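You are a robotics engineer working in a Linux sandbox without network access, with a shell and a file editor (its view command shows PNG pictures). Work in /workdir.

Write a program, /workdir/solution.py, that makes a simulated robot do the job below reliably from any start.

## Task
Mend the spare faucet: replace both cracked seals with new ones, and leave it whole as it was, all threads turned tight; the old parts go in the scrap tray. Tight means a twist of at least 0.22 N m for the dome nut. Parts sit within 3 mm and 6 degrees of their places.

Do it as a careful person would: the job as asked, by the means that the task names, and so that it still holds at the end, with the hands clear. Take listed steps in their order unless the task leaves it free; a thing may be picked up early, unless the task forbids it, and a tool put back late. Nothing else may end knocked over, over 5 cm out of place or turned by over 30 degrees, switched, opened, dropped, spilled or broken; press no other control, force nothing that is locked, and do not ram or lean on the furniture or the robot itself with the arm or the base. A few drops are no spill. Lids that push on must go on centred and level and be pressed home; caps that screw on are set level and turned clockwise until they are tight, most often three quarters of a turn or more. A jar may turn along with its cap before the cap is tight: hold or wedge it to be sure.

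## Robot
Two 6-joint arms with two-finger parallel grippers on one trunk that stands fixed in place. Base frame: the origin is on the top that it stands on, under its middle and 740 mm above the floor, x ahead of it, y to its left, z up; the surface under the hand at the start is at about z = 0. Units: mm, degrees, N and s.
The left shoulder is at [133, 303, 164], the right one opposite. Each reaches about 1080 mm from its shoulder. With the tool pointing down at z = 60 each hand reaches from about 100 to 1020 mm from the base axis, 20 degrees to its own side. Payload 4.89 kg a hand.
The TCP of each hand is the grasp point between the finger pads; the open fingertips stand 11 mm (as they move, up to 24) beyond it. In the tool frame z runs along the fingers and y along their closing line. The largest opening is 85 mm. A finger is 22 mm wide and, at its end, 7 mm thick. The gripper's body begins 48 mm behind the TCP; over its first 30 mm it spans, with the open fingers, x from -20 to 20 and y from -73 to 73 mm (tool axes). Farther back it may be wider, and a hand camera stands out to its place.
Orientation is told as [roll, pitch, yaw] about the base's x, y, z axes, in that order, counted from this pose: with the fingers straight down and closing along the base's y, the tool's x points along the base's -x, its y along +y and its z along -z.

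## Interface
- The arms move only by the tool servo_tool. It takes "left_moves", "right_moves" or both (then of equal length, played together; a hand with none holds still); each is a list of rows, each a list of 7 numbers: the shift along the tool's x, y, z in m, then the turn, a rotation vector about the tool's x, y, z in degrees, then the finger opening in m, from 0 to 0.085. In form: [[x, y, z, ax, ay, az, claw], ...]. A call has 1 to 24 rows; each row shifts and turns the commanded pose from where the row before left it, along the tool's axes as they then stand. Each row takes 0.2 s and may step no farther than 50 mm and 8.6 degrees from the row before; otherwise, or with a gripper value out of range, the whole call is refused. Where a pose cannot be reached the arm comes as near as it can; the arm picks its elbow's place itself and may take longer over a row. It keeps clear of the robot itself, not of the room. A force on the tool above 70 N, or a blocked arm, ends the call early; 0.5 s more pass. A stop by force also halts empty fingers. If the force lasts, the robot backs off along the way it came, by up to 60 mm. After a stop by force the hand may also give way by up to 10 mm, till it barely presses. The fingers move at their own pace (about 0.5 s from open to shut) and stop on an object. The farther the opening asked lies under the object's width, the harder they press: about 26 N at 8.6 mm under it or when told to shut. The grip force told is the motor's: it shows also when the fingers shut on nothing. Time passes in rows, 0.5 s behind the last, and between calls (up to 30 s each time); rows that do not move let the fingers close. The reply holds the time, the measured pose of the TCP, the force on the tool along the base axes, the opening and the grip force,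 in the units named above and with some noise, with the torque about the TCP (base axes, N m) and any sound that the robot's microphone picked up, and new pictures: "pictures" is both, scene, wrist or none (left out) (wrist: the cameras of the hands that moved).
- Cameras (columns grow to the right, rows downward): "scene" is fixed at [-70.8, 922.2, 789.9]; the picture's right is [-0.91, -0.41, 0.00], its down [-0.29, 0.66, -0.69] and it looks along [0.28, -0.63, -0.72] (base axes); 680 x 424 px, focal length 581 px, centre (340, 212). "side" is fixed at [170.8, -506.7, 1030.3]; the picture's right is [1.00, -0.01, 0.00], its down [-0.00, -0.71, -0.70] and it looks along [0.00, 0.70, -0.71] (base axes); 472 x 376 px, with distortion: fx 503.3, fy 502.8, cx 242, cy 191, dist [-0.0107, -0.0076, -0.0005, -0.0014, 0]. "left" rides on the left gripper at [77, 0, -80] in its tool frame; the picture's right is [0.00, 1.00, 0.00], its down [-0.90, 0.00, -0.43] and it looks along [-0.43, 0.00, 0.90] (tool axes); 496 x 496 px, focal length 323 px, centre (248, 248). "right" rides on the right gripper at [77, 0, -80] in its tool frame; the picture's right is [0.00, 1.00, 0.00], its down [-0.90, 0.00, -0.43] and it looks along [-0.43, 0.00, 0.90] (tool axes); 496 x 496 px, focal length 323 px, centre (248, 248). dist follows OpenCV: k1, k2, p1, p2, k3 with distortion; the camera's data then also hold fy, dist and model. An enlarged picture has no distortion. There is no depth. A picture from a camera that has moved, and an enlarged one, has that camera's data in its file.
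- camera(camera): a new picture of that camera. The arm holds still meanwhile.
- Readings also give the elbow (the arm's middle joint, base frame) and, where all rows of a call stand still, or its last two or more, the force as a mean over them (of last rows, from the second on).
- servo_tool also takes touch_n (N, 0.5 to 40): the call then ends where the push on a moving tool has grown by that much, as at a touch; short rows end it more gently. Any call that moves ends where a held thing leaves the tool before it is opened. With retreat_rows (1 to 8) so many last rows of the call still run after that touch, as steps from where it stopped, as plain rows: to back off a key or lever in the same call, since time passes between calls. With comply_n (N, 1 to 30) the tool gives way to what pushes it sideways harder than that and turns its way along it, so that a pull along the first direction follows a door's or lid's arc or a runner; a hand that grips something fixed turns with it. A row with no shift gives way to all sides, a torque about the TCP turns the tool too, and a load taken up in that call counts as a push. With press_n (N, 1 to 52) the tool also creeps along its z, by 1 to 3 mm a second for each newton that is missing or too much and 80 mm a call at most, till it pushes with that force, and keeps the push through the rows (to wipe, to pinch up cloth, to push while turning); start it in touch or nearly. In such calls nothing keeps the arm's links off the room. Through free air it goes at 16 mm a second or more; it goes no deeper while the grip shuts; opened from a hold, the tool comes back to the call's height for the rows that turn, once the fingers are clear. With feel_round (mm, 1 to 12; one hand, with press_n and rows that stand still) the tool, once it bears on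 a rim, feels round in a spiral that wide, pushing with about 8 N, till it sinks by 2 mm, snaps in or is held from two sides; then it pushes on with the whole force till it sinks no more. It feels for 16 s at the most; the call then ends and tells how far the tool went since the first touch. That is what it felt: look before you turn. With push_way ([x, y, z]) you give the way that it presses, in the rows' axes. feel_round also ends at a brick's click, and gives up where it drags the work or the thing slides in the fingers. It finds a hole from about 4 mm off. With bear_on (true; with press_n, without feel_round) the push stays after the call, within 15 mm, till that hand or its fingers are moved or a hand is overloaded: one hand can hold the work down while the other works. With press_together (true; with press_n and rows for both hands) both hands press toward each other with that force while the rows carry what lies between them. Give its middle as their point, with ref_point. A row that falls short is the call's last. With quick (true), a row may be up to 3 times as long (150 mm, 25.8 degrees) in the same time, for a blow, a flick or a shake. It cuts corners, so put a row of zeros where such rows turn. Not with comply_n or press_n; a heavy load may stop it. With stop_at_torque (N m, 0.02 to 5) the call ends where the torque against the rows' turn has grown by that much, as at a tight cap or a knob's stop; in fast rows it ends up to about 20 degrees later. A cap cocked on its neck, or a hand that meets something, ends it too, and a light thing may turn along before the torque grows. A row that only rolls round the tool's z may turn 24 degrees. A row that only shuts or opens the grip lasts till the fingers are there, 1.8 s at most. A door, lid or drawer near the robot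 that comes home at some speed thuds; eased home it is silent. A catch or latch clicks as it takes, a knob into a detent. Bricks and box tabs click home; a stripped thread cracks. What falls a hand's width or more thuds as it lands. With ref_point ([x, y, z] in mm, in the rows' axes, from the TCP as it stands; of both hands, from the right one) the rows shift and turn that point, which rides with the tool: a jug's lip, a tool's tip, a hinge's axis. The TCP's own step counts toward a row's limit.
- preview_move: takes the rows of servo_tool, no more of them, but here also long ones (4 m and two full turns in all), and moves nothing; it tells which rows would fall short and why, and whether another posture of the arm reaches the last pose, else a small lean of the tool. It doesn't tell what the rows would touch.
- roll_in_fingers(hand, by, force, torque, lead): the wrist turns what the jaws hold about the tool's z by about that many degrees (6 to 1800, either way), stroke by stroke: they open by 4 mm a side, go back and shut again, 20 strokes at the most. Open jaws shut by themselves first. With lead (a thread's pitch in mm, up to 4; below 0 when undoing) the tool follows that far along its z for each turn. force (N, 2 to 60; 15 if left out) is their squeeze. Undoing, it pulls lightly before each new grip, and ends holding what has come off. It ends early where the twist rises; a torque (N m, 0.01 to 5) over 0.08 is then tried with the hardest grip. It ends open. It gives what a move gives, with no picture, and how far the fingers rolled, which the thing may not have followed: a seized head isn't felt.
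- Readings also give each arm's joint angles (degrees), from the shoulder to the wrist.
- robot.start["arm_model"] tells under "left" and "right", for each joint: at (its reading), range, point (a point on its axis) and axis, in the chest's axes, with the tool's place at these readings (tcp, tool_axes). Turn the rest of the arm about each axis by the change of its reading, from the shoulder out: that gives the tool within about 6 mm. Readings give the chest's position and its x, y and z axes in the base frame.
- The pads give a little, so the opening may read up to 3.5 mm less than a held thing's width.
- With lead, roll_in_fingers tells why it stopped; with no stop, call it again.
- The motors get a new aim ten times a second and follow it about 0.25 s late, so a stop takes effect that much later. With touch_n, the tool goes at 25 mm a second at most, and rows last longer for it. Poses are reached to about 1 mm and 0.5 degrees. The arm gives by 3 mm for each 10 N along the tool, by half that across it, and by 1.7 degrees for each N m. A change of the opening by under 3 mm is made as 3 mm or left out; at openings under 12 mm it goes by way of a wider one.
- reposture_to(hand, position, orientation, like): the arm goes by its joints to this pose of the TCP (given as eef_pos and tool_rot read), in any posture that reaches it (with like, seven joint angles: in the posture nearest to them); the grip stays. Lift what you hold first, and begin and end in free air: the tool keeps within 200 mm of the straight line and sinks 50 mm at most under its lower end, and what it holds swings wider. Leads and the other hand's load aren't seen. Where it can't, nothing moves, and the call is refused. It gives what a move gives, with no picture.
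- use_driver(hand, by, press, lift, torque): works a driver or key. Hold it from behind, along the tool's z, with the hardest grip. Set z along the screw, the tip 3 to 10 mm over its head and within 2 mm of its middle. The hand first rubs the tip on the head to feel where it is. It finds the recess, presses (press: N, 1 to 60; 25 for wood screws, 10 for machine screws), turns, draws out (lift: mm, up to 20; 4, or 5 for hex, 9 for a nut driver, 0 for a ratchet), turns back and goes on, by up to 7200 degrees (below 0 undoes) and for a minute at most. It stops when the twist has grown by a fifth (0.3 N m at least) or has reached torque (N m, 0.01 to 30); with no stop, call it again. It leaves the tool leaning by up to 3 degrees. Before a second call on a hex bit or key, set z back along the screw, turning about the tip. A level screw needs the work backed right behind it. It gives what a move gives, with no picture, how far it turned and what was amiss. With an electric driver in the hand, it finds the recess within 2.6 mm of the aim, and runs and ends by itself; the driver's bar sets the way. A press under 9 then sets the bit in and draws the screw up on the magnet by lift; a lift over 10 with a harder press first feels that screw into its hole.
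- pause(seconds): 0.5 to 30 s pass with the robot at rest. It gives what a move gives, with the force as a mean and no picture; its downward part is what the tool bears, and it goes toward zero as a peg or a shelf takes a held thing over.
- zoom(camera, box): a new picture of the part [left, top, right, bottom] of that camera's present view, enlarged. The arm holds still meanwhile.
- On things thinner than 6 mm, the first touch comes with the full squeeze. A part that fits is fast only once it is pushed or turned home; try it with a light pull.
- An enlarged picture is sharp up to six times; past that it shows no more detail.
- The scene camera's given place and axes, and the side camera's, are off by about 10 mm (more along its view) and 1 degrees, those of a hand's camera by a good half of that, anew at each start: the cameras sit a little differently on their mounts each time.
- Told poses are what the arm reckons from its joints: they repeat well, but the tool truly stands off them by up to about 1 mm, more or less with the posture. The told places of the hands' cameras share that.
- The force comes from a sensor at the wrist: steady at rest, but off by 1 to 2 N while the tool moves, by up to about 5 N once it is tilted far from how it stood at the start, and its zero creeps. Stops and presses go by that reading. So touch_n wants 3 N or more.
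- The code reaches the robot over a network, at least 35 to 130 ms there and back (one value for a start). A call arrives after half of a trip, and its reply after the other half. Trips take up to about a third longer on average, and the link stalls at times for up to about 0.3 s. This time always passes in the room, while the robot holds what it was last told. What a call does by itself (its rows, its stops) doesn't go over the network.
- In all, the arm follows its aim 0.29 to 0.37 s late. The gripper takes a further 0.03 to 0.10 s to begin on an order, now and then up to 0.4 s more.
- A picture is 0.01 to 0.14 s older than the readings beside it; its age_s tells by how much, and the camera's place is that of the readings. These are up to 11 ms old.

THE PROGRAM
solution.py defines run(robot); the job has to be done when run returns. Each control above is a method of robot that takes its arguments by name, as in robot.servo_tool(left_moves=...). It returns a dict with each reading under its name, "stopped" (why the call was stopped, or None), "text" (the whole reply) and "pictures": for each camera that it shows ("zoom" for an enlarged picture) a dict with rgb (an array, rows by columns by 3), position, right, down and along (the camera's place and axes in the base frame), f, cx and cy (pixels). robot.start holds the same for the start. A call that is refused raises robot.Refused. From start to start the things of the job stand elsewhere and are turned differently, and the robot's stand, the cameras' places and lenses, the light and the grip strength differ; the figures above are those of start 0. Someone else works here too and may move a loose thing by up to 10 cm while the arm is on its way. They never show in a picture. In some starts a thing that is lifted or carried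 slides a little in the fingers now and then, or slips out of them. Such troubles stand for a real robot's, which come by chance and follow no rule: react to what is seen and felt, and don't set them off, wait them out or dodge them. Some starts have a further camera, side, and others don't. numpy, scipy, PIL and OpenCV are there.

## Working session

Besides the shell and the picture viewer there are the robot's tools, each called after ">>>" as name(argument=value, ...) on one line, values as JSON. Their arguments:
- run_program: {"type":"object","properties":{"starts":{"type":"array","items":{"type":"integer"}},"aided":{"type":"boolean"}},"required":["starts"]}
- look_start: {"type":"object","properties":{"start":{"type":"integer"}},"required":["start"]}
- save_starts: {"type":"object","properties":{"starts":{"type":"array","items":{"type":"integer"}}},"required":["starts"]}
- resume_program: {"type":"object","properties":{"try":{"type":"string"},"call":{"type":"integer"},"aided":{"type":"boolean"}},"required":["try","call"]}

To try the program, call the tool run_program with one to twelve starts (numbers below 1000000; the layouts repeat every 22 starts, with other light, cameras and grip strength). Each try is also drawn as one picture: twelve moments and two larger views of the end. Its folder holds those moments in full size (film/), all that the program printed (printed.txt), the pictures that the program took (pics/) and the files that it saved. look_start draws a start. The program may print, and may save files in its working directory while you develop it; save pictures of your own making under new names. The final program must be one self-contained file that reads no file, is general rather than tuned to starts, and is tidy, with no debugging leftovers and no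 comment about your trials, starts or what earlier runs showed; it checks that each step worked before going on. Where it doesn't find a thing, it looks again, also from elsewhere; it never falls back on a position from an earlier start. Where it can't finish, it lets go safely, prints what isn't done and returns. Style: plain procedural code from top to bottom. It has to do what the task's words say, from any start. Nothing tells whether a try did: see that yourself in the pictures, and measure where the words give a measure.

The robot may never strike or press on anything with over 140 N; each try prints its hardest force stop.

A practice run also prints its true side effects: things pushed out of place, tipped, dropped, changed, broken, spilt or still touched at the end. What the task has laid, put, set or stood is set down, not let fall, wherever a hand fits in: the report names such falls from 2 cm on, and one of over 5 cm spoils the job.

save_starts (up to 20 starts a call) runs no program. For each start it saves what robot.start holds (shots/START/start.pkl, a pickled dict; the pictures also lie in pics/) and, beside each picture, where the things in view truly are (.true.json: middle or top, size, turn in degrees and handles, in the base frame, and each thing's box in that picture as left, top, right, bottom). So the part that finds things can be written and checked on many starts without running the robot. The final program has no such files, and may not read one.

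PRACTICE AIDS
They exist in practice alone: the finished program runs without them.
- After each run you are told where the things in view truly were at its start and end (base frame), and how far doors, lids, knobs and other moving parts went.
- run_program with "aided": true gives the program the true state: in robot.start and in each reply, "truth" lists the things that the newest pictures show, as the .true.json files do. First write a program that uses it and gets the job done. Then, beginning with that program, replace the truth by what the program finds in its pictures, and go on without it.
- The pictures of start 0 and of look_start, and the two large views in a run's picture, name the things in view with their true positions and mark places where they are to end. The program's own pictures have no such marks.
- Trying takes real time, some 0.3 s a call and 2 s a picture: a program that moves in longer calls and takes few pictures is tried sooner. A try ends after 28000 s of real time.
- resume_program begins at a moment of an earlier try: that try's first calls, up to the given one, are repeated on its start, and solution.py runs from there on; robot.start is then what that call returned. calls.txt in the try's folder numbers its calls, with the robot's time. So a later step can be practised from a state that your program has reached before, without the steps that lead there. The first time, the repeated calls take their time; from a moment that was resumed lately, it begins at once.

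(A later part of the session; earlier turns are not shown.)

```bash
cd /workdir && cat src/truth.py src/task.py
```

```text
# ---- DEV: truth instead of sight
import pickle
np.set_printoptions(precision=1, suppress=True, linewidth=200)
TRACE = open('trace.txt', 'w')
def log(*a):
    t = ' '.join('%.2f' % v if isinstance(v, (float, np.floating)) else str(np.round(v, 2).tolist()) if isinstance(v, (np.ndarray, list)) else str(v) for v in a)
    TRACE.write('# ' + t + '\n'); TRACE.flush()
def trace(options):
    n = S.now
    TRACE.write(f"{n['time_s']} p{n['left_eef_pos']} r{n['left_tool_rot']} F{n['left_ft_force']} T{n['left_torque']} w{n['left_gripper_width']}/{n['left_gripper_force']} q{n['left_joint angles'][0]} e{np.round(tool_pose()[0] - S.aim[0], 1).tolist()} {options or ''} {(n['stopped'] or '')[:70]}"
                + ''.join(' | ' + l[:150] for l in n['text'].split('\n') if not l.startswith(('time_s', 'left_', 'right_', 'chest', 'left joints', 'stopped', 'right joints'))) + '\n'); TRACE.flush()
KNOWN = {}
def truth_now():
    T = S.robot.camera(camera='left')['truth']
    return T
def named(T, name):
    return [t for t in T if t['name'] == name]
def survey():
    T = S.robot.start['truth'] + [t for k in KEPT for t in k['truth']]
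    S.post = at_height(named(T, 'dome nut')[0]['centre'], 0)
    note_faucet(S.post, Y)
    set_spout(-114.0)
    lf = min(named(T, 'leaflet'), key=lambda t: flat_distance(t['centre'], S.post))
    A = turn(Z, lf['yaw']); c = at_height(lf['centre'], 0)
    S.room['leaflet'] = np.vstack([balls(c + A @ [x, -90, 5], c + A @ [x, 70, 255], 16) for x in np.linspace(-200, 200, 20)])
    t = named(T, 'fix scrap')[0]; S.tray = at_height(t['top'], 0), t['yaw']
    note_tray(*S.tray)
    S.seals = [at_height(c, 0) for c in {tuple(t['centre']) for t in named(T, 'seal')}]
def find_tray(): return S.tray
def find_new_seal(): return S.seals.pop()
def look_at_ring(point):
    return min((at_height(t['centre'], 0) for t in named(truth_now(), 'seal')), key=lambda c: flat_distance(c, point))
def measure_spout():
    t = named(truth_now(), 'swivel spout')
    log('spout', t and (t[0]['centre'], t[0]['yaw'], t[0]['tilt']))
    return t[0]['yaw'] if t else S.spout_yaw
def find_nut(p): return p
def find_spout(spot, yaw): return spot, yaw
def bare_table(body):
    return body[:, 0].max() < 600 and body[:, 1].max() < 850 and body[:, 0].min() > 100 and all(gap(body, np.array([[*s, 25]])) > 0 for s in S.seals)
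KEPT = []
def keep(name='views.pkl'):
    pickle.dump(KEPT, open(name, 'wb'))


# ---------------------------------------------------------------- the nut

STACK = ('post', 'spout')


def axis_grip(height, yaw, lean=0.0):
    """The pose with the fingertips at this height and the pads, 8 mm from their ends, on the post's axis."""
    axes = downward(yaw, lean)
    return at_height(S.post, height + 8) - (fingertip(40) - 8) * axes[:, 2], axes


def come_round(pose):
    """Bring the open fingers down round the post."""
    travel(shifted(pose, (STUD_TOP + 55 - pose[0][2]) * Z))
    move(shifted(pose, (STUD_TOP + 45 - pose[0][2]) * Z))
    if feel(pose, 8, 5):
        raise Trouble('the fingers did not pass the nut')


def grip_fixed(least, most):
    """Grip something that is fixed, and give way to it along the closing line."""
    free = rest()
    fingers(0)
    for _ in range(4):
        push = (rest() - free) @ S.aim[1][:, 1]
        if abs(push) < 1.5:
            break
        play([[0, np.clip(push / 7, -3, 3) / 1000, 0, 0, 0, 0]])
    if not holds(least, most):
        raise Trouble('the fingers found no hold on the faucet')


def grip_nut():
    """Grip the nut on its thread, and learn from that where the post is."""
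    grip_fixed(37, 43)
    across = at_height(S.aim[1][:, 1], 0)
    S.post = S.post + (tool_pose()[0] - S.post) @ across * across
    log('post', S.post)  # DEV


def leaned_sweep():
    """The least lean of the tool that lets it turn the nut with the spout at home, and the yaws of that stroke."""
    best = 0, 0, 0
    for lean in (0, 12, -12, 20, -20, 26, -26, 32, -32, 38, -38):
        low, high = clear_sweep(lambda yaw: min(
            clearance(shifted(axis_grip(NUT_FOOT, yaw, lean), up * Z), 54, ('post',)) for up in (0, 50)))
        if high - low > best[2] - best[1]:
            best = lean, low, high
        if high - low >= 60:
            break
    lean, low, high = best
    if high - low < 20:
        raise Trouble('there is no room to turn the nut')
    spare = max(0, high - low - 60) / 2
    return lean, low + spare, high - spare


def swing(angle, pitch=0.0, step=3.0, **options):
    """Turn the tool about the post's axis, anticlockwise from above, and follow a thread of that pitch."""
    angles = np.linspace(0, angle, int(abs(angle) / step) + 2)[1:]
    return follow([swung(S.aim, S.post, part, pitch * part / 360) for part in angles], **options)


def let_go_of_post():
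    fingers(54)
    rise(STUD_TOP + 55 - S.aim[0][2])


def loosen_nut():
    """Ease the nut till the spout can swivel under it."""
    lean, low, high = leaned_sweep()
    log('loosen', lean, low, high)  # DEV
    fingers(62)
    turned = 0
    come_round(axis_grip(NUT_FOOT, low, lean))
    for _ in range(8):
        grip_nut()
        swing(high - low, THREAD_PITCH)
        twists = [abs(twist_on_post()) for _ in range(3)]
        log('twist', twists, named(truth_now(), 'dome nut')[0]['yaw'])  # DEV
        turned += high - low
        if turned >= 100 and max(twists) < 0.2:
            return let_go_of_post()
        fingers(54)
        swing(low - high, step=8)
    raise Trouble('the nut does not come loose')


def twist_on_post():
    """The twist about the post's axis that the tool bears."""
    push = rest()
    return S.now['left_torque'][2] + np.cross(tool_pose()[0] - S.post, push)[2] / 1000


def nut_sweep():
    """The range of yaws in which the hand can turn the nut."""
    low, high = clear_sweep(lambda yaw: clearance(axis_grip(NUT_FOOT + 1, yaw), 54, ('post',)))
    spare = max(0, high - low - 216) / 2
    if high - low < 40:
        raise Trouble('there is no room to turn the nut')
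    return low + spare, high - spare


def wind_to(yaw, sweep, height):
    """Open the fingers round the nut and roll them to a new yaw within the sweep."""
    fingers(54)
    middle = np.mean(sweep)
    roll(wrap(bearing(-S.aim[1][:, 0]) - middle) + middle - yaw)
    move(axis_grip(height, yaw))


def nut_load():
    return SimpleNamespace(name='nut', widths=(37, 43), shape=np.array([[0, 0, 10, NUT_RADIUS + 2]]))


def unscrew_nut():
    low, high = sweep = nut_sweep()
    height = NUT_FOOT + 0.5
    fingers(60)
    come_round(axis_grip(height, low + min(90, high - low)))
    grip_nut()
    for _ in range(int(2000 / (high - low))):
        wind_to(low, sweep, height)
        grip_nut()
        roll(low - high, THREAD_PITCH)
        height += THREAD_PITCH * (high - low) / 360
        if not feel(shifted(S.aim, 4 * Z), 5, 1):
            S.load = nut_load()
            rise(45, 8)
            return check_load()
    raise Trouble('the nut does not come off')


def lay_down(pose):
    """Set the load down where it touches, close to the pose, and lift the open hand off it."""
    travel(shifted(pose, 50 * Z))
    move(shifted(pose, 10 * Z), 20)
    touched = feel(shifted(pose, -8 * Z), 3, 2)
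    check_load()
    if not touched or tool_pose()[0][2] > pose[0][2] + 8:
        rise(40)
        raise Trouble(f'the {S.load.name} did not come to rest')
    width, S.load = S.now['left_gripper_width'], None
    for opening in (width + 5, 44, 54):
        if opening > width:
            fingers(opening)
    rise(50)


def table_grip(point, height, opening, ignore=(), leans=(0,), reach=0.0):
    """A pose with room for the hand, in which the point 'reach' beyond the TCP is at this height over the place."""
    def room(pose):
        return min(clearance(shifted(pose, up * Z), opening, ignore) for up in (0, 50, 80))
    for lean in leans:
        axes = [downward(yaw, sign * lean) for yaw in yaws_from_here() for sign in ((1, -1) if lean else (1,))]
        poses = [(at_height(point, height) - reach * frame[:, 2], frame) for frame in axes]
        if lean == leans[-1] or max(map(room, poses)) > MARGIN:
            return roomiest(poses, room, 4 * MARGIN)


def free_place(outline, grip):
    """A place and yaw near the faucet at which the outline lies on bare table and the hand has room for its grip."""
    def room(option):
        body = placed(outline, option[0], turn(Z, option[1]))
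        apart = gap(body, np.vstack(list(S.room.values()))) - 25
        if apart < 20 or not bare_table(body):
            return -1
        return min(apart, *(clearance(shifted(grip(*option), up * Z), 60) for up in (0, 60)))
    yaws = yaws_from_here(30)
    return roomiest([(S.post + reach * heading(way), yaw) for reach in range(140, 400, 30)
                     for way in range(90, -91, -15) for yaw in yaws], room, 45)


def low_grip(point, yaw):
    return at_height(point, 23.5), downward(yaw)


def park_nut():
    spot, yaw = free_place(np.array([[0, 0, 10, 45.0]]), low_grip)
    log('nut spot', spot, yaw)  # DEV
    lay_down(low_grip(spot, yaw))
    S.nut = spot
    S.room['nut'] = np.array([[*at_height(spot, 12), NUT_RADIUS + 3]])


def fetch_nut():
    fingers(60)
    S.nut = find_nut(S.nut)
    S.room.pop('nut', None)
    pose = table_grip(S.nut, 23.5, 60)
    travel(shifted(pose, 60 * Z))
    move(shifted(pose, 30 * Z))
    if feel(pose, 5, 5):
        rise(50)
        raise Trouble('the fingers did not pass the nut')
    fingers(25)
    S.load = nut_load()
    rise(50, 15)
    check_load()


def screw_nut_on():
    low, high = sweep = nut_sweep()
    pose = axis_grip(NUT_FOOT + 0.5, high)
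    travel(shifted(pose, 40 * Z))
    move(shifted(pose, 18 * Z))
    feel(pose, 4, 1.5)
    log('nut met the stud at', tool_pose()[0] - pose[0])  # DEV
    for _ in range(int(2000 / (high - low))):
        seated = roll(high - low, press_n=4, stop_at_torque=0.2)
        log('stroke', tool_pose()[0] - pose[0], S.now['left_torque'], force(), bool(S.now['stopped']))  # DEV
        S.load = None
        wind_to(low if seated else high, sweep, max(tool_pose()[0][2] - fingertip(40), NUT_FOOT + 0.5))
        fingers(0)
        if seated:
            roll(-min(high - low, 80), THREAD_PITCH)
            return let_go_of_post()
    raise Trouble('the nut does not run down its thread')


def tighten_nut():
    """Turn the nut in strokes till it has withstood the twist asked for three times."""
    lean, low, high = leaned_sweep()
    fingers(54)
    come_round(axis_grip(NUT_FOOT, high, lean))
    firm = 0
    for _ in range(int(600 / (high - low))):
        grip_nut()
        resisted = swing(low - high, stop_at_torque=TIGHTEN_TO)
        left = wrap(bearing(S.aim[1][:, 1]) - 90 - low)
        log('tighten', resisted, left, named(truth_now(), 'dome nut')[0]['yaw'], force())  # DEV
        if resisted:
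            swing(-left)
        firm += resisted
        log('  then', named(truth_now(), 'dome nut')[0]['yaw'], [twist_on_post() for _ in range(3)])  # DEV
        if firm == 3:
            return let_go_of_post()
        fingers(54)
        swing(high - low, step=8)
        move(axis_grip(NUT_FOOT, high, lean))
    raise Trouble('the nut does not get tight')


# ---------------------------------------------------------------- the spout

def spout_axes(yaw, dip=0.0):
    return turn(Z, yaw) @ turn(Y, dip)


def tube_grip(foot, yaw, dip=0.0):
    axes = spout_axes(yaw, dip)
    return foot + axes @ TUBE_GRIP, axes @ downward(0)


def spout_load():
    return SimpleNamespace(name='spout', widths=(17, 25), shape=placed(spout_shape(), -downward(0) @ TUBE_GRIP,
                                                                       downward(0)))


def set_spout(yaw):
    S.spout_yaw = yaw
    note_spout(at_height(S.post, HUB_FOOT), spout_axes(yaw))


def working_yaw():
    """The yaw of the spout, nearest to its own, at which the arm can work upright over the post and lift it."""
    def room(yaw):
        set_spout(yaw)
        over = np.sort([clearance(axis_grip(UPPER_SEAT, heading_), 54, STACK) for heading_ in range(0, 360, 30)])
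        tube = S.room.pop('spout')
        lifts = [clearance(tube_grip(at_height(S.post, HUB_FOOT + up), yaw), 40, ('post', 'faucet'),
                           spout_load().shape) for up in (0, 45, 90)]
        return min(over[6], *lifts)
    now = S.spout_yaw
    try:
        return roomiest([now + side * offset for offset in range(0, 100, 6) for side in (1, -1)], room, 16)
    finally:
        set_spout(now)


def swivel_grip(yaw, tilt, flip):
    """The pose in which the fingers straddle the outer half of the tube, tilted about it."""
    frame = turn(Z, yaw)
    axes = frame @ turn(Y, -TUBE_SLOPE) @ turn(X, tilt) @ downward(flip)
    return at_height(S.post, HUB_FOOT) + frame @ TUBE_MIDDLE - 10 * axes[:, 2], axes


def swivel_way(goal):
    """Poses of the fingers round the tube from the spout's present yaw to the goal."""
    now = S.spout_yaw
    yaws = np.linspace(now, now + wrap(goal - now), int(abs(wrap(goal - now)) / 3) + 2)

    def way(first, last, flip):
        return [swivel_grip(yaw, tilt, flip) for yaw, tilt in zip(yaws, np.linspace(first, last, len(yaws)))]

    def room(option):
        poses, least = way(*option), []
        for index, back in [(0, 50), (-1, 50), (-1, 0)] + [(index, 0) for index in range(0, len(poses), 3)]:
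            set_spout(yaws[index])
            least.append(clearance(drawn_back(poses[index], back), 38, ('spout',)))
        set_spout(now)
        return min(least)
    tilts = range(-48, 49, 8)
    options = [(first, last, flip) for first in tilts for last in tilts for flip in (0, 180)
               if abs(first - last) <= abs(yaws[-1] - now)]
    option = roomiest(sorted(options, key=lambda option: abs(option[0]) + abs(option[1])), room, 16)
    log('swivel', now, goal, option, room(option))  # DEV
    return way(*option)


def held_yaw():
    """The yaw of the spout whose tube lies between the pads."""
    point, axes = tool_pose()
    centre = point + 10 * axes[:, 2] - at_height(S.post, HUB_FOOT)
    return bearing(centre + axes[:, 2] * (TUBE_MIDDLE[2] - centre[2]) / axes[2, 2])


def straddle_tube(pose):
    fingers(38)
    travel(drawn_back(pose, 50))
    move(drawn_back(pose, 32))
    if feel(pose, 5, 5):
        raise Trouble('the fingers did not pass the spout')


def feel_spout():
    """Find the exact yaw of the spout while the nut holds it."""
    straddle_tube(swivel_way(S.spout_yaw)[0])
    grip_fixed(17, 25)
    set_spout(held_yaw())
    log('felt', S.spout_yaw)  # DEV
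    fingers(38)
    back_off(50)


def swivel_spout(goal):
    """Turn the loose spout by its tube."""
    way = swivel_way(goal)
    straddle_tube(way[0])
    fingers(24)
    del S.room['spout']
    stuck = follow(way[1:], touch_n=20)
    fingers(18)
    set_spout(held_yaw())
    log('swivelled', S.spout_yaw, force())  # DEV
    if stuck or not holds(17, 25):
        raise Trouble('the spout does not swivel')
    fingers(38)
    back_off(50)


def grip_tube(pose):
    fingers(44)
    travel(shifted(pose, 70 * Z))
    move(shifted(pose, 35 * Z))
    if feel(pose, 5, 5):
        rise(50)
        raise Trouble('the fingers did not pass the spout')
    fingers(0)
    del S.room['spout']
    S.load = spout_load()
    check_load()


def lift_spout():
    foot = at_height(S.post, HUB_FOOT)
    grip_tube(tube_grip(foot, S.spout_yaw, SPOUT_SAG))
    move(tube_grip(foot + 1.5 * Z, S.spout_yaw), 1)
    if feel(tube_grip(at_height(foot, STUD_TOP + 5), S.spout_yaw), 15, 4):
        raise Trouble('the spout sticks on the post')
    rise(25)
    check_load()


def resting_foot(spot):
    return at_height(spot, HUB_RADIUS * np.sin(np.radians(SPOUT_REST)))


def park_spout():
    def grip(spot, yaw):
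        return tube_grip(resting_foot(spot), yaw, SPOUT_REST)
    spot, yaw = free_place(balls([0, 0, 10], [150, 0, 10], 35), grip)
    log('spout spot', spot, yaw)  # DEV
    lay_down(grip(spot, yaw))
    S.parked = spot, yaw
    note_spout(resting_foot(spot), spout_axes(yaw, SPOUT_REST))


def fetch_spout():
    fingers(44)
    S.parked = spot, yaw = find_spout(*S.parked)
    note_spout(resting_foot(spot), spout_axes(yaw, SPOUT_REST))
    grip_tube(tube_grip(resting_foot(spot), yaw, SPOUT_REST))
    rise(50, 10)
    check_load()


def centre_on_stud():
    """Touch the stud from four sides with what hangs round it, and end midway."""
    point, axes = tool_pose()
    for way in (axes[:, 1], axes[:, 0]):
        ends = []
        for side in (1, -1):
            feel((point + side * 7 * way, axes), 3, 1)
            ends.append((tool_pose()[0] - point) @ way)
        log('probe', ends)  # DEV
        point = point + np.mean(ends) * way
        move((point, axes), 2)


def slide_home(height):
    """Take what hangs round the post down it till the tool is at this height. True if it got there."""
    for push in (5, 6, 9, 12):
        feel((at_height(S.aim[0], height - 3), S.aim[1]), push, 3.5)
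        log('slid to', tool_pose()[0][2] - height)  # DEV
        if tool_pose()[0][2] < height + 3.5:
            return True
        rise(3)
        centre_on_stud()
    return False


def seat_spout():
    over = tube_grip(at_height(S.post, STUD_TOP + 6), S.spout_yaw)
    travel(shifted(over, 25 * Z))
    move(over, 15)
    move(over)
    if feel(shifted(over, -19 * Z), 3, 1.5):
        rise(30)
        raise Trouble('the hub missed the post')
    centre_on_stud()
    if not slide_home(HUB_FOOT + TUBE_GRIP[2]):
        raise Trouble('the spout does not go home')
    S.load = None
    set_spout(S.spout_yaw)
    fingers(44)
    rise(75)


# ---------------------------------------------------------------- the seals

def ring_load(name):
    return SimpleNamespace(name=name, widths=(10, 39), shape=np.array([[s * 10, 0, 20, 13] for s in (-1, 1)]))


def ring_axes(seat, across=None):
    """Upright tool axes with room to take the fingers down the post to this seat, closing across a line if given."""
    def room(axes):
        return min(clearance((at_height(S.post, height), axes), 46, ('post', 'faucet'))
                   for height in (seat + 21, seat + 50, STUD_TOP + 50))
    options = [downward(yaw) for yaw in yaws_from_here()]
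    if across is not None:
        options.sort(key=lambda axes: abs(axes[:, 1] @ across))
    outward = np.cross(Z, heading(bearing(S.post - S.shoulder)))
    return roomiest([turn(outward, lean) @ axes for lean in (0, 2, 4) for axes in options], room, 14)


def feel_stack(axes, push=4.0):
    """The height at which the fingertips, straddling the post, come down on what lies round it."""
    fingers(28)
    top = at_height(S.post, STUD_TOP + 30), axes
    if flat_distance(tool_pose()[0], S.post) > 5:
        travel(shifted(top, 20 * Z))
        move(top)
    feel((at_height(S.post, LOWER_SEAT + 18), axes), push, 4)
    height = tool_pose()[0][2] - fingertip(28)
    log('stack', height)  # DEV
    return height


def pull_old_seal(seat):
    axes = ring_axes(seat)
    fingers(46)
    come_round((at_height(S.post, seat + 0.3 + fingertip(36)), axes))
    fingers(0)
    if not holds(32, 39):
        raise Trouble('the fingers found no seal on the post')
    S.load = ring_load('old seal')
    move((at_height(S.post, STUD_TOP + 12), axes), 8)
    follow(line(S.aim, (at_height(S.post, STUD_TOP + 32), axes), 3))
    move((at_height(S.post, STUD_TOP + 55), axes))
    check_load()


def scrap_ring():
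    """Set the ring down in the tray, where there is most room for the hand."""
    centre, yaw = find_tray()
    note_tray(centre, yaw)
    spots = [centre + turn(Z, yaw) @ [x, y, 0] for x in (-24, 24) for y in (-10, 10)]
    spots = [spot for spot in spots if all(flat_distance(spot, centre + turn(Z, yaw) @ used) > 40
                                           for used in S.scrapped)]
    spot = max(spots, key=lambda spot: flat_distance(spot, S.shoulder))
    reach = fingertip(18) - 1
    pose = table_grip(spot, TRAY_FLOOR + RING_HEIGHT / 2, 44, ('tray',), (0, 12, 22, 32, 42), reach)
    lean = np.arccos(-pose[1][2, 2])
    log('tray lean', np.degrees(lean))  # DEV
    lay_down(shifted(pose, 20 * np.sin(lean) * Z))
    S.scrapped.append(turn(Z, -yaw) @ (spot - centre))


def note_tray(centre, yaw):
    corners = [centre + turn(Z, yaw) @ [x * TRAY_HALF[0], y * TRAY_HALF[1], 14]
               for x, y in ((1, 1), (1, -1), (-1, -1), (-1, 1), (1, 1))]
    S.room['tray'] = np.vstack([balls(a, b, 8) for a, b in zip(corners, corners[1:])])


def pick_ring(point, name):
    """Take a ring from the table by its outside. True if the tool is upright."""
    fingers(48)
    for _ in range(4):
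        pose = table_grip(point, 5, 48, (), (0, 15, 25, 35, 45), fingertip(30) - 5)
        lean = np.arccos(min(1, -pose[1][2, 2]))
        pose = shifted(pose, 11 * np.sin(lean) * Z)
        travel(shifted(pose, 75 * Z))
        seen = look_at_ring(point)
        near, point = flat_distance(seen, point) < 12, seen
        if near:
            break
    else:
        raise Trouble('the seal does not lie still')
    pose = shifted(pose, at_height(point - pose[0] - (fingertip(30) - 5) * pose[1][:, 2], 0))
    log('pick', point, 'lean', np.degrees(lean))  # DEV
    move(shifted(pose, 18 * Z), 25)
    if feel(shifted(pose, -6 * Z), 3, 2) and tool_pose()[0][2] > pose[0][2] + 4:
        rise(50)
        raise Trouble('the fingers did not pass the seal')
    log('table at', tool_pose()[0][2] - pose[0][2])  # DEV
    rise(2.8)
    fingers(22.5)
    S.load = ring_load(name)
    check_load()
    rise(50, 20)
    check_load()
    return lean < 0.05, tool_pose()[0] - 50 * Z - point


def fetch_new_seal():
    upright, offset = pick_ring(find_new_seal(), 'new seal')
    if not upright:
        spot = free_place(np.array([[0, 0, 10, 45.0]]), low_grip)[0]
        lay_down((spot + offset, tool_pose()[1]))
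        pick_ring(spot, 'new seal')


def slip_seal_on(seat):
    axes = ring_axes(seat)
    over = at_height(S.post, STUD_TOP + fingertip(22) + 5), axes
    travel(shifted(over, 35 * Z))
    move(over, 18)
    check_load()
    S.load = None
    for opening, depth in ((22.5, 14), (26.5, 17), (30, 20)):
        S.opening = opening
        feel(shifted(over, -depth * Z), 20, 2.5)
        log('wedge', S.now['left_gripper_width'], S.now['left_gripper_force'], force(), bool(S.now['stopped']))  # DEV
        if S.now['left_gripper_width'] > 32:
            break
    fingers(30.5)
    if holds(32, 39):
        slide_home(seat + fingertip(36) + 2)
    log('let go at', tool_pose()[0][2] - fingertip(36) - seat, S.now['left_gripper_width'])  # DEV
    fingers(46)
    rise(16)
    for _ in range(5):
        top = feel_stack(axes, 8)
        rise(5)
        if top < seat + RING_HEIGHT + 2.5:
            break
        fingers(50)
        move((at_height(S.post, STUD_TOP + 45), axes))
        axes = ring_axes(seat, axes[:, 1])
        come_round((at_height(S.post, max(top - 10, seat + 0.5) + fingertip(36)), axes))
        fingers(30.5)
        slide_home(seat + fingertip(36) + 2)
        log('regrip', S.now['left_gripper_width'], tool_pose()[0][2] - fingertip(36) - seat)  # DEV
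        fingers(46)
        rise(16)
    else:
        raise Trouble('the seal does not go home')
    move((at_height(S.post, STUD_TOP + 45), axes))


# ---------------------------------------------------------------- the job

def run(robot):
    S.robot, S.now, S.load, S.room, S.scrapped, S.opening, S.home = robot, robot.start, None, {}, [], 85.0, None
    S.shoulder = np.add(robot.start['chest position'], robot.start['arm_model']['left']['point'][0])
    S.aim = tool_pose()
    note_mast()
    park_right_arm()
    unfold_left_arm()
    survey()
    step = feel_spout
    try:
      feel_spout(); S.home = S.spout_yaw
      for step in (loosen_nut, lambda: swivel_spout(working_yaw()), unscrew_nut, park_nut,
                 lambda: pull_old_seal(UPPER_SEAT), scrap_ring, lift_spout, park_spout,
                 lambda: pull_old_seal(LOWER_SEAT), scrap_ring, fetch_new_seal, lambda: slip_seal_on(LOWER_SEAT),
                 fetch_spout, seat_spout, fetch_new_seal, lambda: slip_seal_on(UPPER_SEAT),
                 fetch_nut, screw_nut_on, lambda: swivel_spout(S.home + 1), tighten_nut, feel_spout):
        log('==', step.__name__, S.now['time_s'])  # DEV
        step()
    except Trouble as e:
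        print('FAILED', step.__name__, e, S.now['time_s'], tool_pose()[0]); log('FAILED', e)
        return
    rise(60)
    log('end', measure_spout())  # DEV
```

```bash
cd /workdir && cat src/exp0.py src/exp1.py && cat vis.py off.py mont.py && ls runs | tail -8 && ls runs/054_start39 old && cat runs/054_start39/printed.txt | head -30
```

```text
def resume(robot, post, spout):
    S.robot, S.now, S.load, S.room, S.scrapped = robot, robot.start, None, {}, []
    S.opening = robot.start['left_gripper_width']
    S.shoulder = np.array([60, 420, 164.1]); note_mast()
    S.post = np.array([*post, 0.0]); note_faucet(S.post, Y)
    if spout is not None: set_spout(spout)
    S.seals = []; S.aim = tool_pose(); S.home = -114.

def thing(name, near=None):
    T = named(truth_now(), name)
    if near is not None: T = sorted(T, key=lambda t: np.linalg.norm(np.subtract(t['centre'], near)))
    return T[0] if T else None
def brief(t):
    return t and (t['centre'], t['tilt'])

def look_at_ring(point):
    return min((at_height(t['centre'], 0) for t in named(truth_now(), 'cracked seal')), key=lambda c: flat_distance(c, point))
def off():
    t = thing('cracked seal', S.aim[0]); return round(t['centre'][2] - tool_pose()[0][2] + fingertip(S.now['left_gripper_width']), 1), t['tilt'], S.now['left_gripper_width'], S.now['left_gripper_force']
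def run(robot):
    resume(robot, (255.0, 619.8), None); S.mount_error = np.zeros(6)
    spot = np.array([380., 560, 0]); where = np.array([350., 526, 0])
    try:
      for k in range(15):
        speed, cmd = ((3, 0), (3, 21), (3, 24), (1, 21), (1, 24))[k % 5]
        pick_ring(where, 'new seal'); a = off()[0]; slip_seal_on(LOWER_SEAT)
        axes = ring_axes(LOWER_SEAT); fingers(46)
        come_round((at_height(S.post, LOWER_SEAT + 0.3 + fingertip(36)), axes))
        fingers(cmd); S.load = ring_load('old')
        move((at_height(S.post, STUD_TOP + 10), axes), 8); b = off()[0]
        hit = follow(line(S.aim, (at_height(S.post, STUD_TOP + 30), axes), speed))
        move((at_height(S.post, STUD_TOP + 55), axes)); c = off()
        if cmd > 21: fingers(20.5)
        pose = table_grip(spot, 5, 44, (), (0,), fingertip(18) - 1); travel(shifted(pose, 50 * Z))
        print(speed, cmd, hit, a, b, *c, '|', *off())
        lay_down(pose); where = spot
    except Trouble as e: print(speed, cmd, b, c, e)
exec(open('off.py').read()); exec(open('src/sight.py').read())
import glob, time
def load(run):
    K=pickle.load(open(f'{run}/views.pkl','rb')); S.mount_error=np.zeros(6); S.shoulder=np.array([60,420,164.1])
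    return K,[view_of(k['picture'],k['pose'],k['opening']) for k in K]
RUNS=sorted(f[:-10] for f in glob.glob('runs/05*/views.pkl'))
def things(K,name): return list({tuple(t.get('centre',t.get('top'))):t for k in K for t in named(k['truth'],name)}.values())
def loadc(run):
    K,V=load(run); S.mount_error=np.load(run+'/mount.npy'); return K,V
def cen(t): return np.array(t.get('centre',t.get('top')),float)
def draw(v,outline,origin,yaw,im=None):
    if im is None: im=np.clip(np.exp(v.light)-20,0,255).astype(np.uint8)[...,::-1].copy()
    o=turned(outline,turn(Z,yaw),origin); px,sc=project(v,o[:,:3]); w=project(v,o[:,:3]+o[:,3:6])[0]-px; w/=abs(w); px=px+1j*w*sc*o[:,6]
    for p in px:
        if abs(p)<2000: cv2.circle(im,(int(round(p.real)),int(round(p.imag))),1,(0,255,0),-1)
    return im
import pickle, sys
exec(open('src/core.py').read()); exec(open('src/motion.py').read()); exec(open('src/task.py').read())
from tr import truth
def log(*a): print(*a)
def trace(o): pass
np.set_printoptions(precision=1, suppress=True, linewidth=200)
def named(T, name): return [t for t in T if t['name'] == name]
def setup(i):
    T=truth(i); st=pickle.load(open(f'shots/{i}/start.pkl','rb'))
    S.now=st; S.load=None; S.room={}; S.scrapped=[]; S.opening=85.
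    S.shoulder=np.add(st['chest position'], st['arm_model']['left']['point'][0]); note_mast()
    S.post = at_height(named(T, 'dome nut')[0]['centre'], 0)
    note_faucet(S.post, Y); set_spout(-114.0)
    lf = min(named(T, 'leaflet'), key=lambda t: flat_distance(t['centre'], S.post))
    A = turn(Z, lf['yaw']); c = at_height(lf['centre'], 0)
    S.room['leaflet'] = np.vstack([balls(c + A @ [x, -90, 5], c + A @ [x, 70, 255], 16) for x in np.linspace(-200, 200, 20)])
    t = named(T, 'fix scrap')
    if t: t=t[0]; S.tray = at_height(t['top'], 0), t['yaw']; note_tray(*S.tray)
    S.seals = [at_height(t['centre'], 0) for t in named(T, 'seal')]
    return T
def why(pose, opening, ignore=(), load=None):
    joints = joints_for(pose)
    if joints is None: return 'noIK'
    near, arm = arm_shape(joints)
    fingers, hand = (placed(shape, *pose) for shape in hand_shape(opening))
    moving = np.vstack([fingers, hand] + ([] if load is None else [placed(load, *pose)]))
    d={'self':gap(moving, near) - 24,'table':(hand[:, 2] - hand[:, 3]).min()}
    for name, shape in S.room.items():
        for part,b in (('shoulder',arm[:2]),('upper',arm[2:13]),('far',arm[13:])): d[name+'/'+part]=gap(b,shape)
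        if name not in ignore: d[name+'/hand']=gap(moving,shape)
    return [(k,round(v)) for k,v in sorted(d.items(),key=lambda kv:kv[1])[:3]], round(joints[0])
def bare_table(body):
    return body[:, 0].max() < 600 and body[:, 1].max() < 850 and body[:, 0].min() > 100 and all(gap(body, np.array([[*s, 25]])) > 0 for s in S.seals)
import sys
from PIL import Image, ImageDraw
def mont(files,out,cols=2,scale=1.0,label=True):
    ims=[Image.open(f).convert('RGB') for f in files]
    if scale!=1: ims=[i.resize((int(i.width*scale),int(i.height*scale)),Image.LANCZOS) for i in ims]
    w=max(i.width for i in ims);h=max(i.height for i in ims)
    W=Image.new('RGB',(w*cols,h*((len(ims)+cols-1)//cols)))
    d=ImageDraw.Draw(W)
    for j,i in enumerate(ims):
        W.paste(i,((j%cols)*w,(j//cols)*h))
        if label: d.text(((j%cols)*w+3,(j//cols)*h+3),'/'.join(files[j].split('/')[1::2]),fill=(255,255,0))
    W.save(out)
if __name__=='__main__':
    mont(sys.argv[4:],sys.argv[1],int(sys.argv[2]),float(sys.argv[3]))
051_start25
051_start28
051_start33
051_start36
051_start39
052_start39
053_start39
054_start39
old:
core.py
exp0.py
exp1.py
motion.py
sight.py
task.py
truth.py

runs/054_start39:
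calls.txt
film
film.png
pics
printed.txt
solution.py
trace.txt
3 0 False 4.4 3.8 0.8 0 17.2 42.9 | 0.7 0 17.2 44.0
3 21 False 4.1 4.4 -1.7 1 22.4 4.2 | -1.9 1 22.4 3.9
3 24 False 4.2 4.1 2.3 1 24.8 2.2 | 0.0 1 21.4 6.3
1 21 False 3.1 4.3 2.7 1 22.4 4.1 | 2.9 1 22.4 4.9
1 24 4.6 (np.float64(-52.4), 13, 25.1, 0.2) the old slipped out of the fingers
```

View /workdir/start0/pics/000_scene.png

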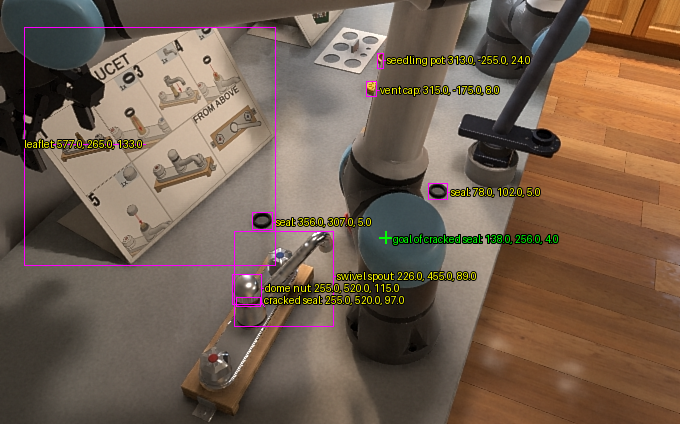

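```bash
cd /workdir && df -h . | tail -1 && du -sh runs && ls runs/051_start39/pics | head -8 && ls runs/051_start39/pics | wc -l && cat runs/051_start39/pics/$(ls runs/051_start39/pics | grep json | tail -1) | head -c 600; echo; head -5 runs/051_start39/calls.txt | cut -c1-200; cat tr.py; cat t4.py | head -40
```

```text
/dev/vda        252G  2.5G   79G   3% /
773M	runs
000_left.json
000_left.png
000_right.json
000_right.png
000_scene.json
000_scene.png
000_side.json
000_side.png
58
{"position": [305.1, 255.5, 226.1], "right": [-0.866, -0.5, 0.0001], "down": [-0.4536, 0.7857, 0.4208], "along": [-0.2105, 0.3643, -0.9072], "f": 322.8, "cx": 248.0, "cy": 248.0, "age_s": 0.034}
1 3.1 s servo_tool
2 4.1 s servo_tool
3 8.3 s servo_tool
4 8.4 s camera
5 11.6 s servo_tool
import json,glob,pickle,sys
import numpy as np
def truth(i):
    T={}
    for f in sorted(glob.glob(f'shots/{i}/pics/*.true.json')):
        for t in json.load(open(f))['things']:
            c=t.get('centre',t.get('top'))
            T[(t['name'],tuple(c))]=t
    return list(T.values())
if __name__=='__main__':
  for i in range(24):
    d=pickle.load(open(f'shots/{i}/start.pkl','rb'))
    print('==',i,list(d['pictures']), d['left_eef_pos'],d['right_eef_pos'],'scene',d['pictures']['scene']['position'], 'base',d['arm_model']['left']['point'][0],d['arm_model']['right']['point'][0], d['chest position'])
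    print('  ', '; '.join(f"{t['name']} {[int(v) for v in t.get('centre',t.get('top'))]} y{int(t['yaw'])}" for t in sorted(truth(i),key=lambda t:t['name'])))
exec(open('vis.py').read())
np.set_printoptions(precision=2)
import collections
R=collections.defaultdict(list)
for run in RUNS:
    K,V=loadc(run); t=time.time()
    for k,v in enumerate(V):
        if 7<=k<11 or (k>=7 and '050' in run): continue
        c=unproject(v,v.centre,0); close=v.place[2]<330
        T={n:[cen(t) for t in named(K[k]['truth'],n) if cen(t)[2]<40] for n in ('seal','cracked seal')}
        F=search([v],RING_OUTLINE,c,int(v.place[2]*0.7),4,count=6); hit=[]
        for f in F:
            kind=[n for n in T for p in T[n] if flat_distance(p,f.origin)<8]; sh=ring_shade(v,f.origin)
            R[(kind[0] if kind else 'false',close)].append([f.score,sh.mean(),sh[0]-sh[2],sh[1]-sh[0],min([flat_distance(p,f.origin) for n in T for p in T[n]],default=0)])
        for n in T:
            for p in T[n]:
                if sample(v.free,project(v,p+circle(20,0)[:,:3])[0]).min()>0.9 and not any(flat_distance(p,f.origin)<8 for f in F): print('miss',run[9:],k,n,p,end='; ')
print(time.time()-t)
for k,a in R.items():
    a=np.array(a); print(k,len(a)); print(np.percentile(a,[0,5,50,95,100],axis=0).T if k[0]!='false' else a[np.argsort(-a[:,0])[:6]])
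    if k[0]=='false': print(a[np.argsort(a[:,1])[:4]])
```

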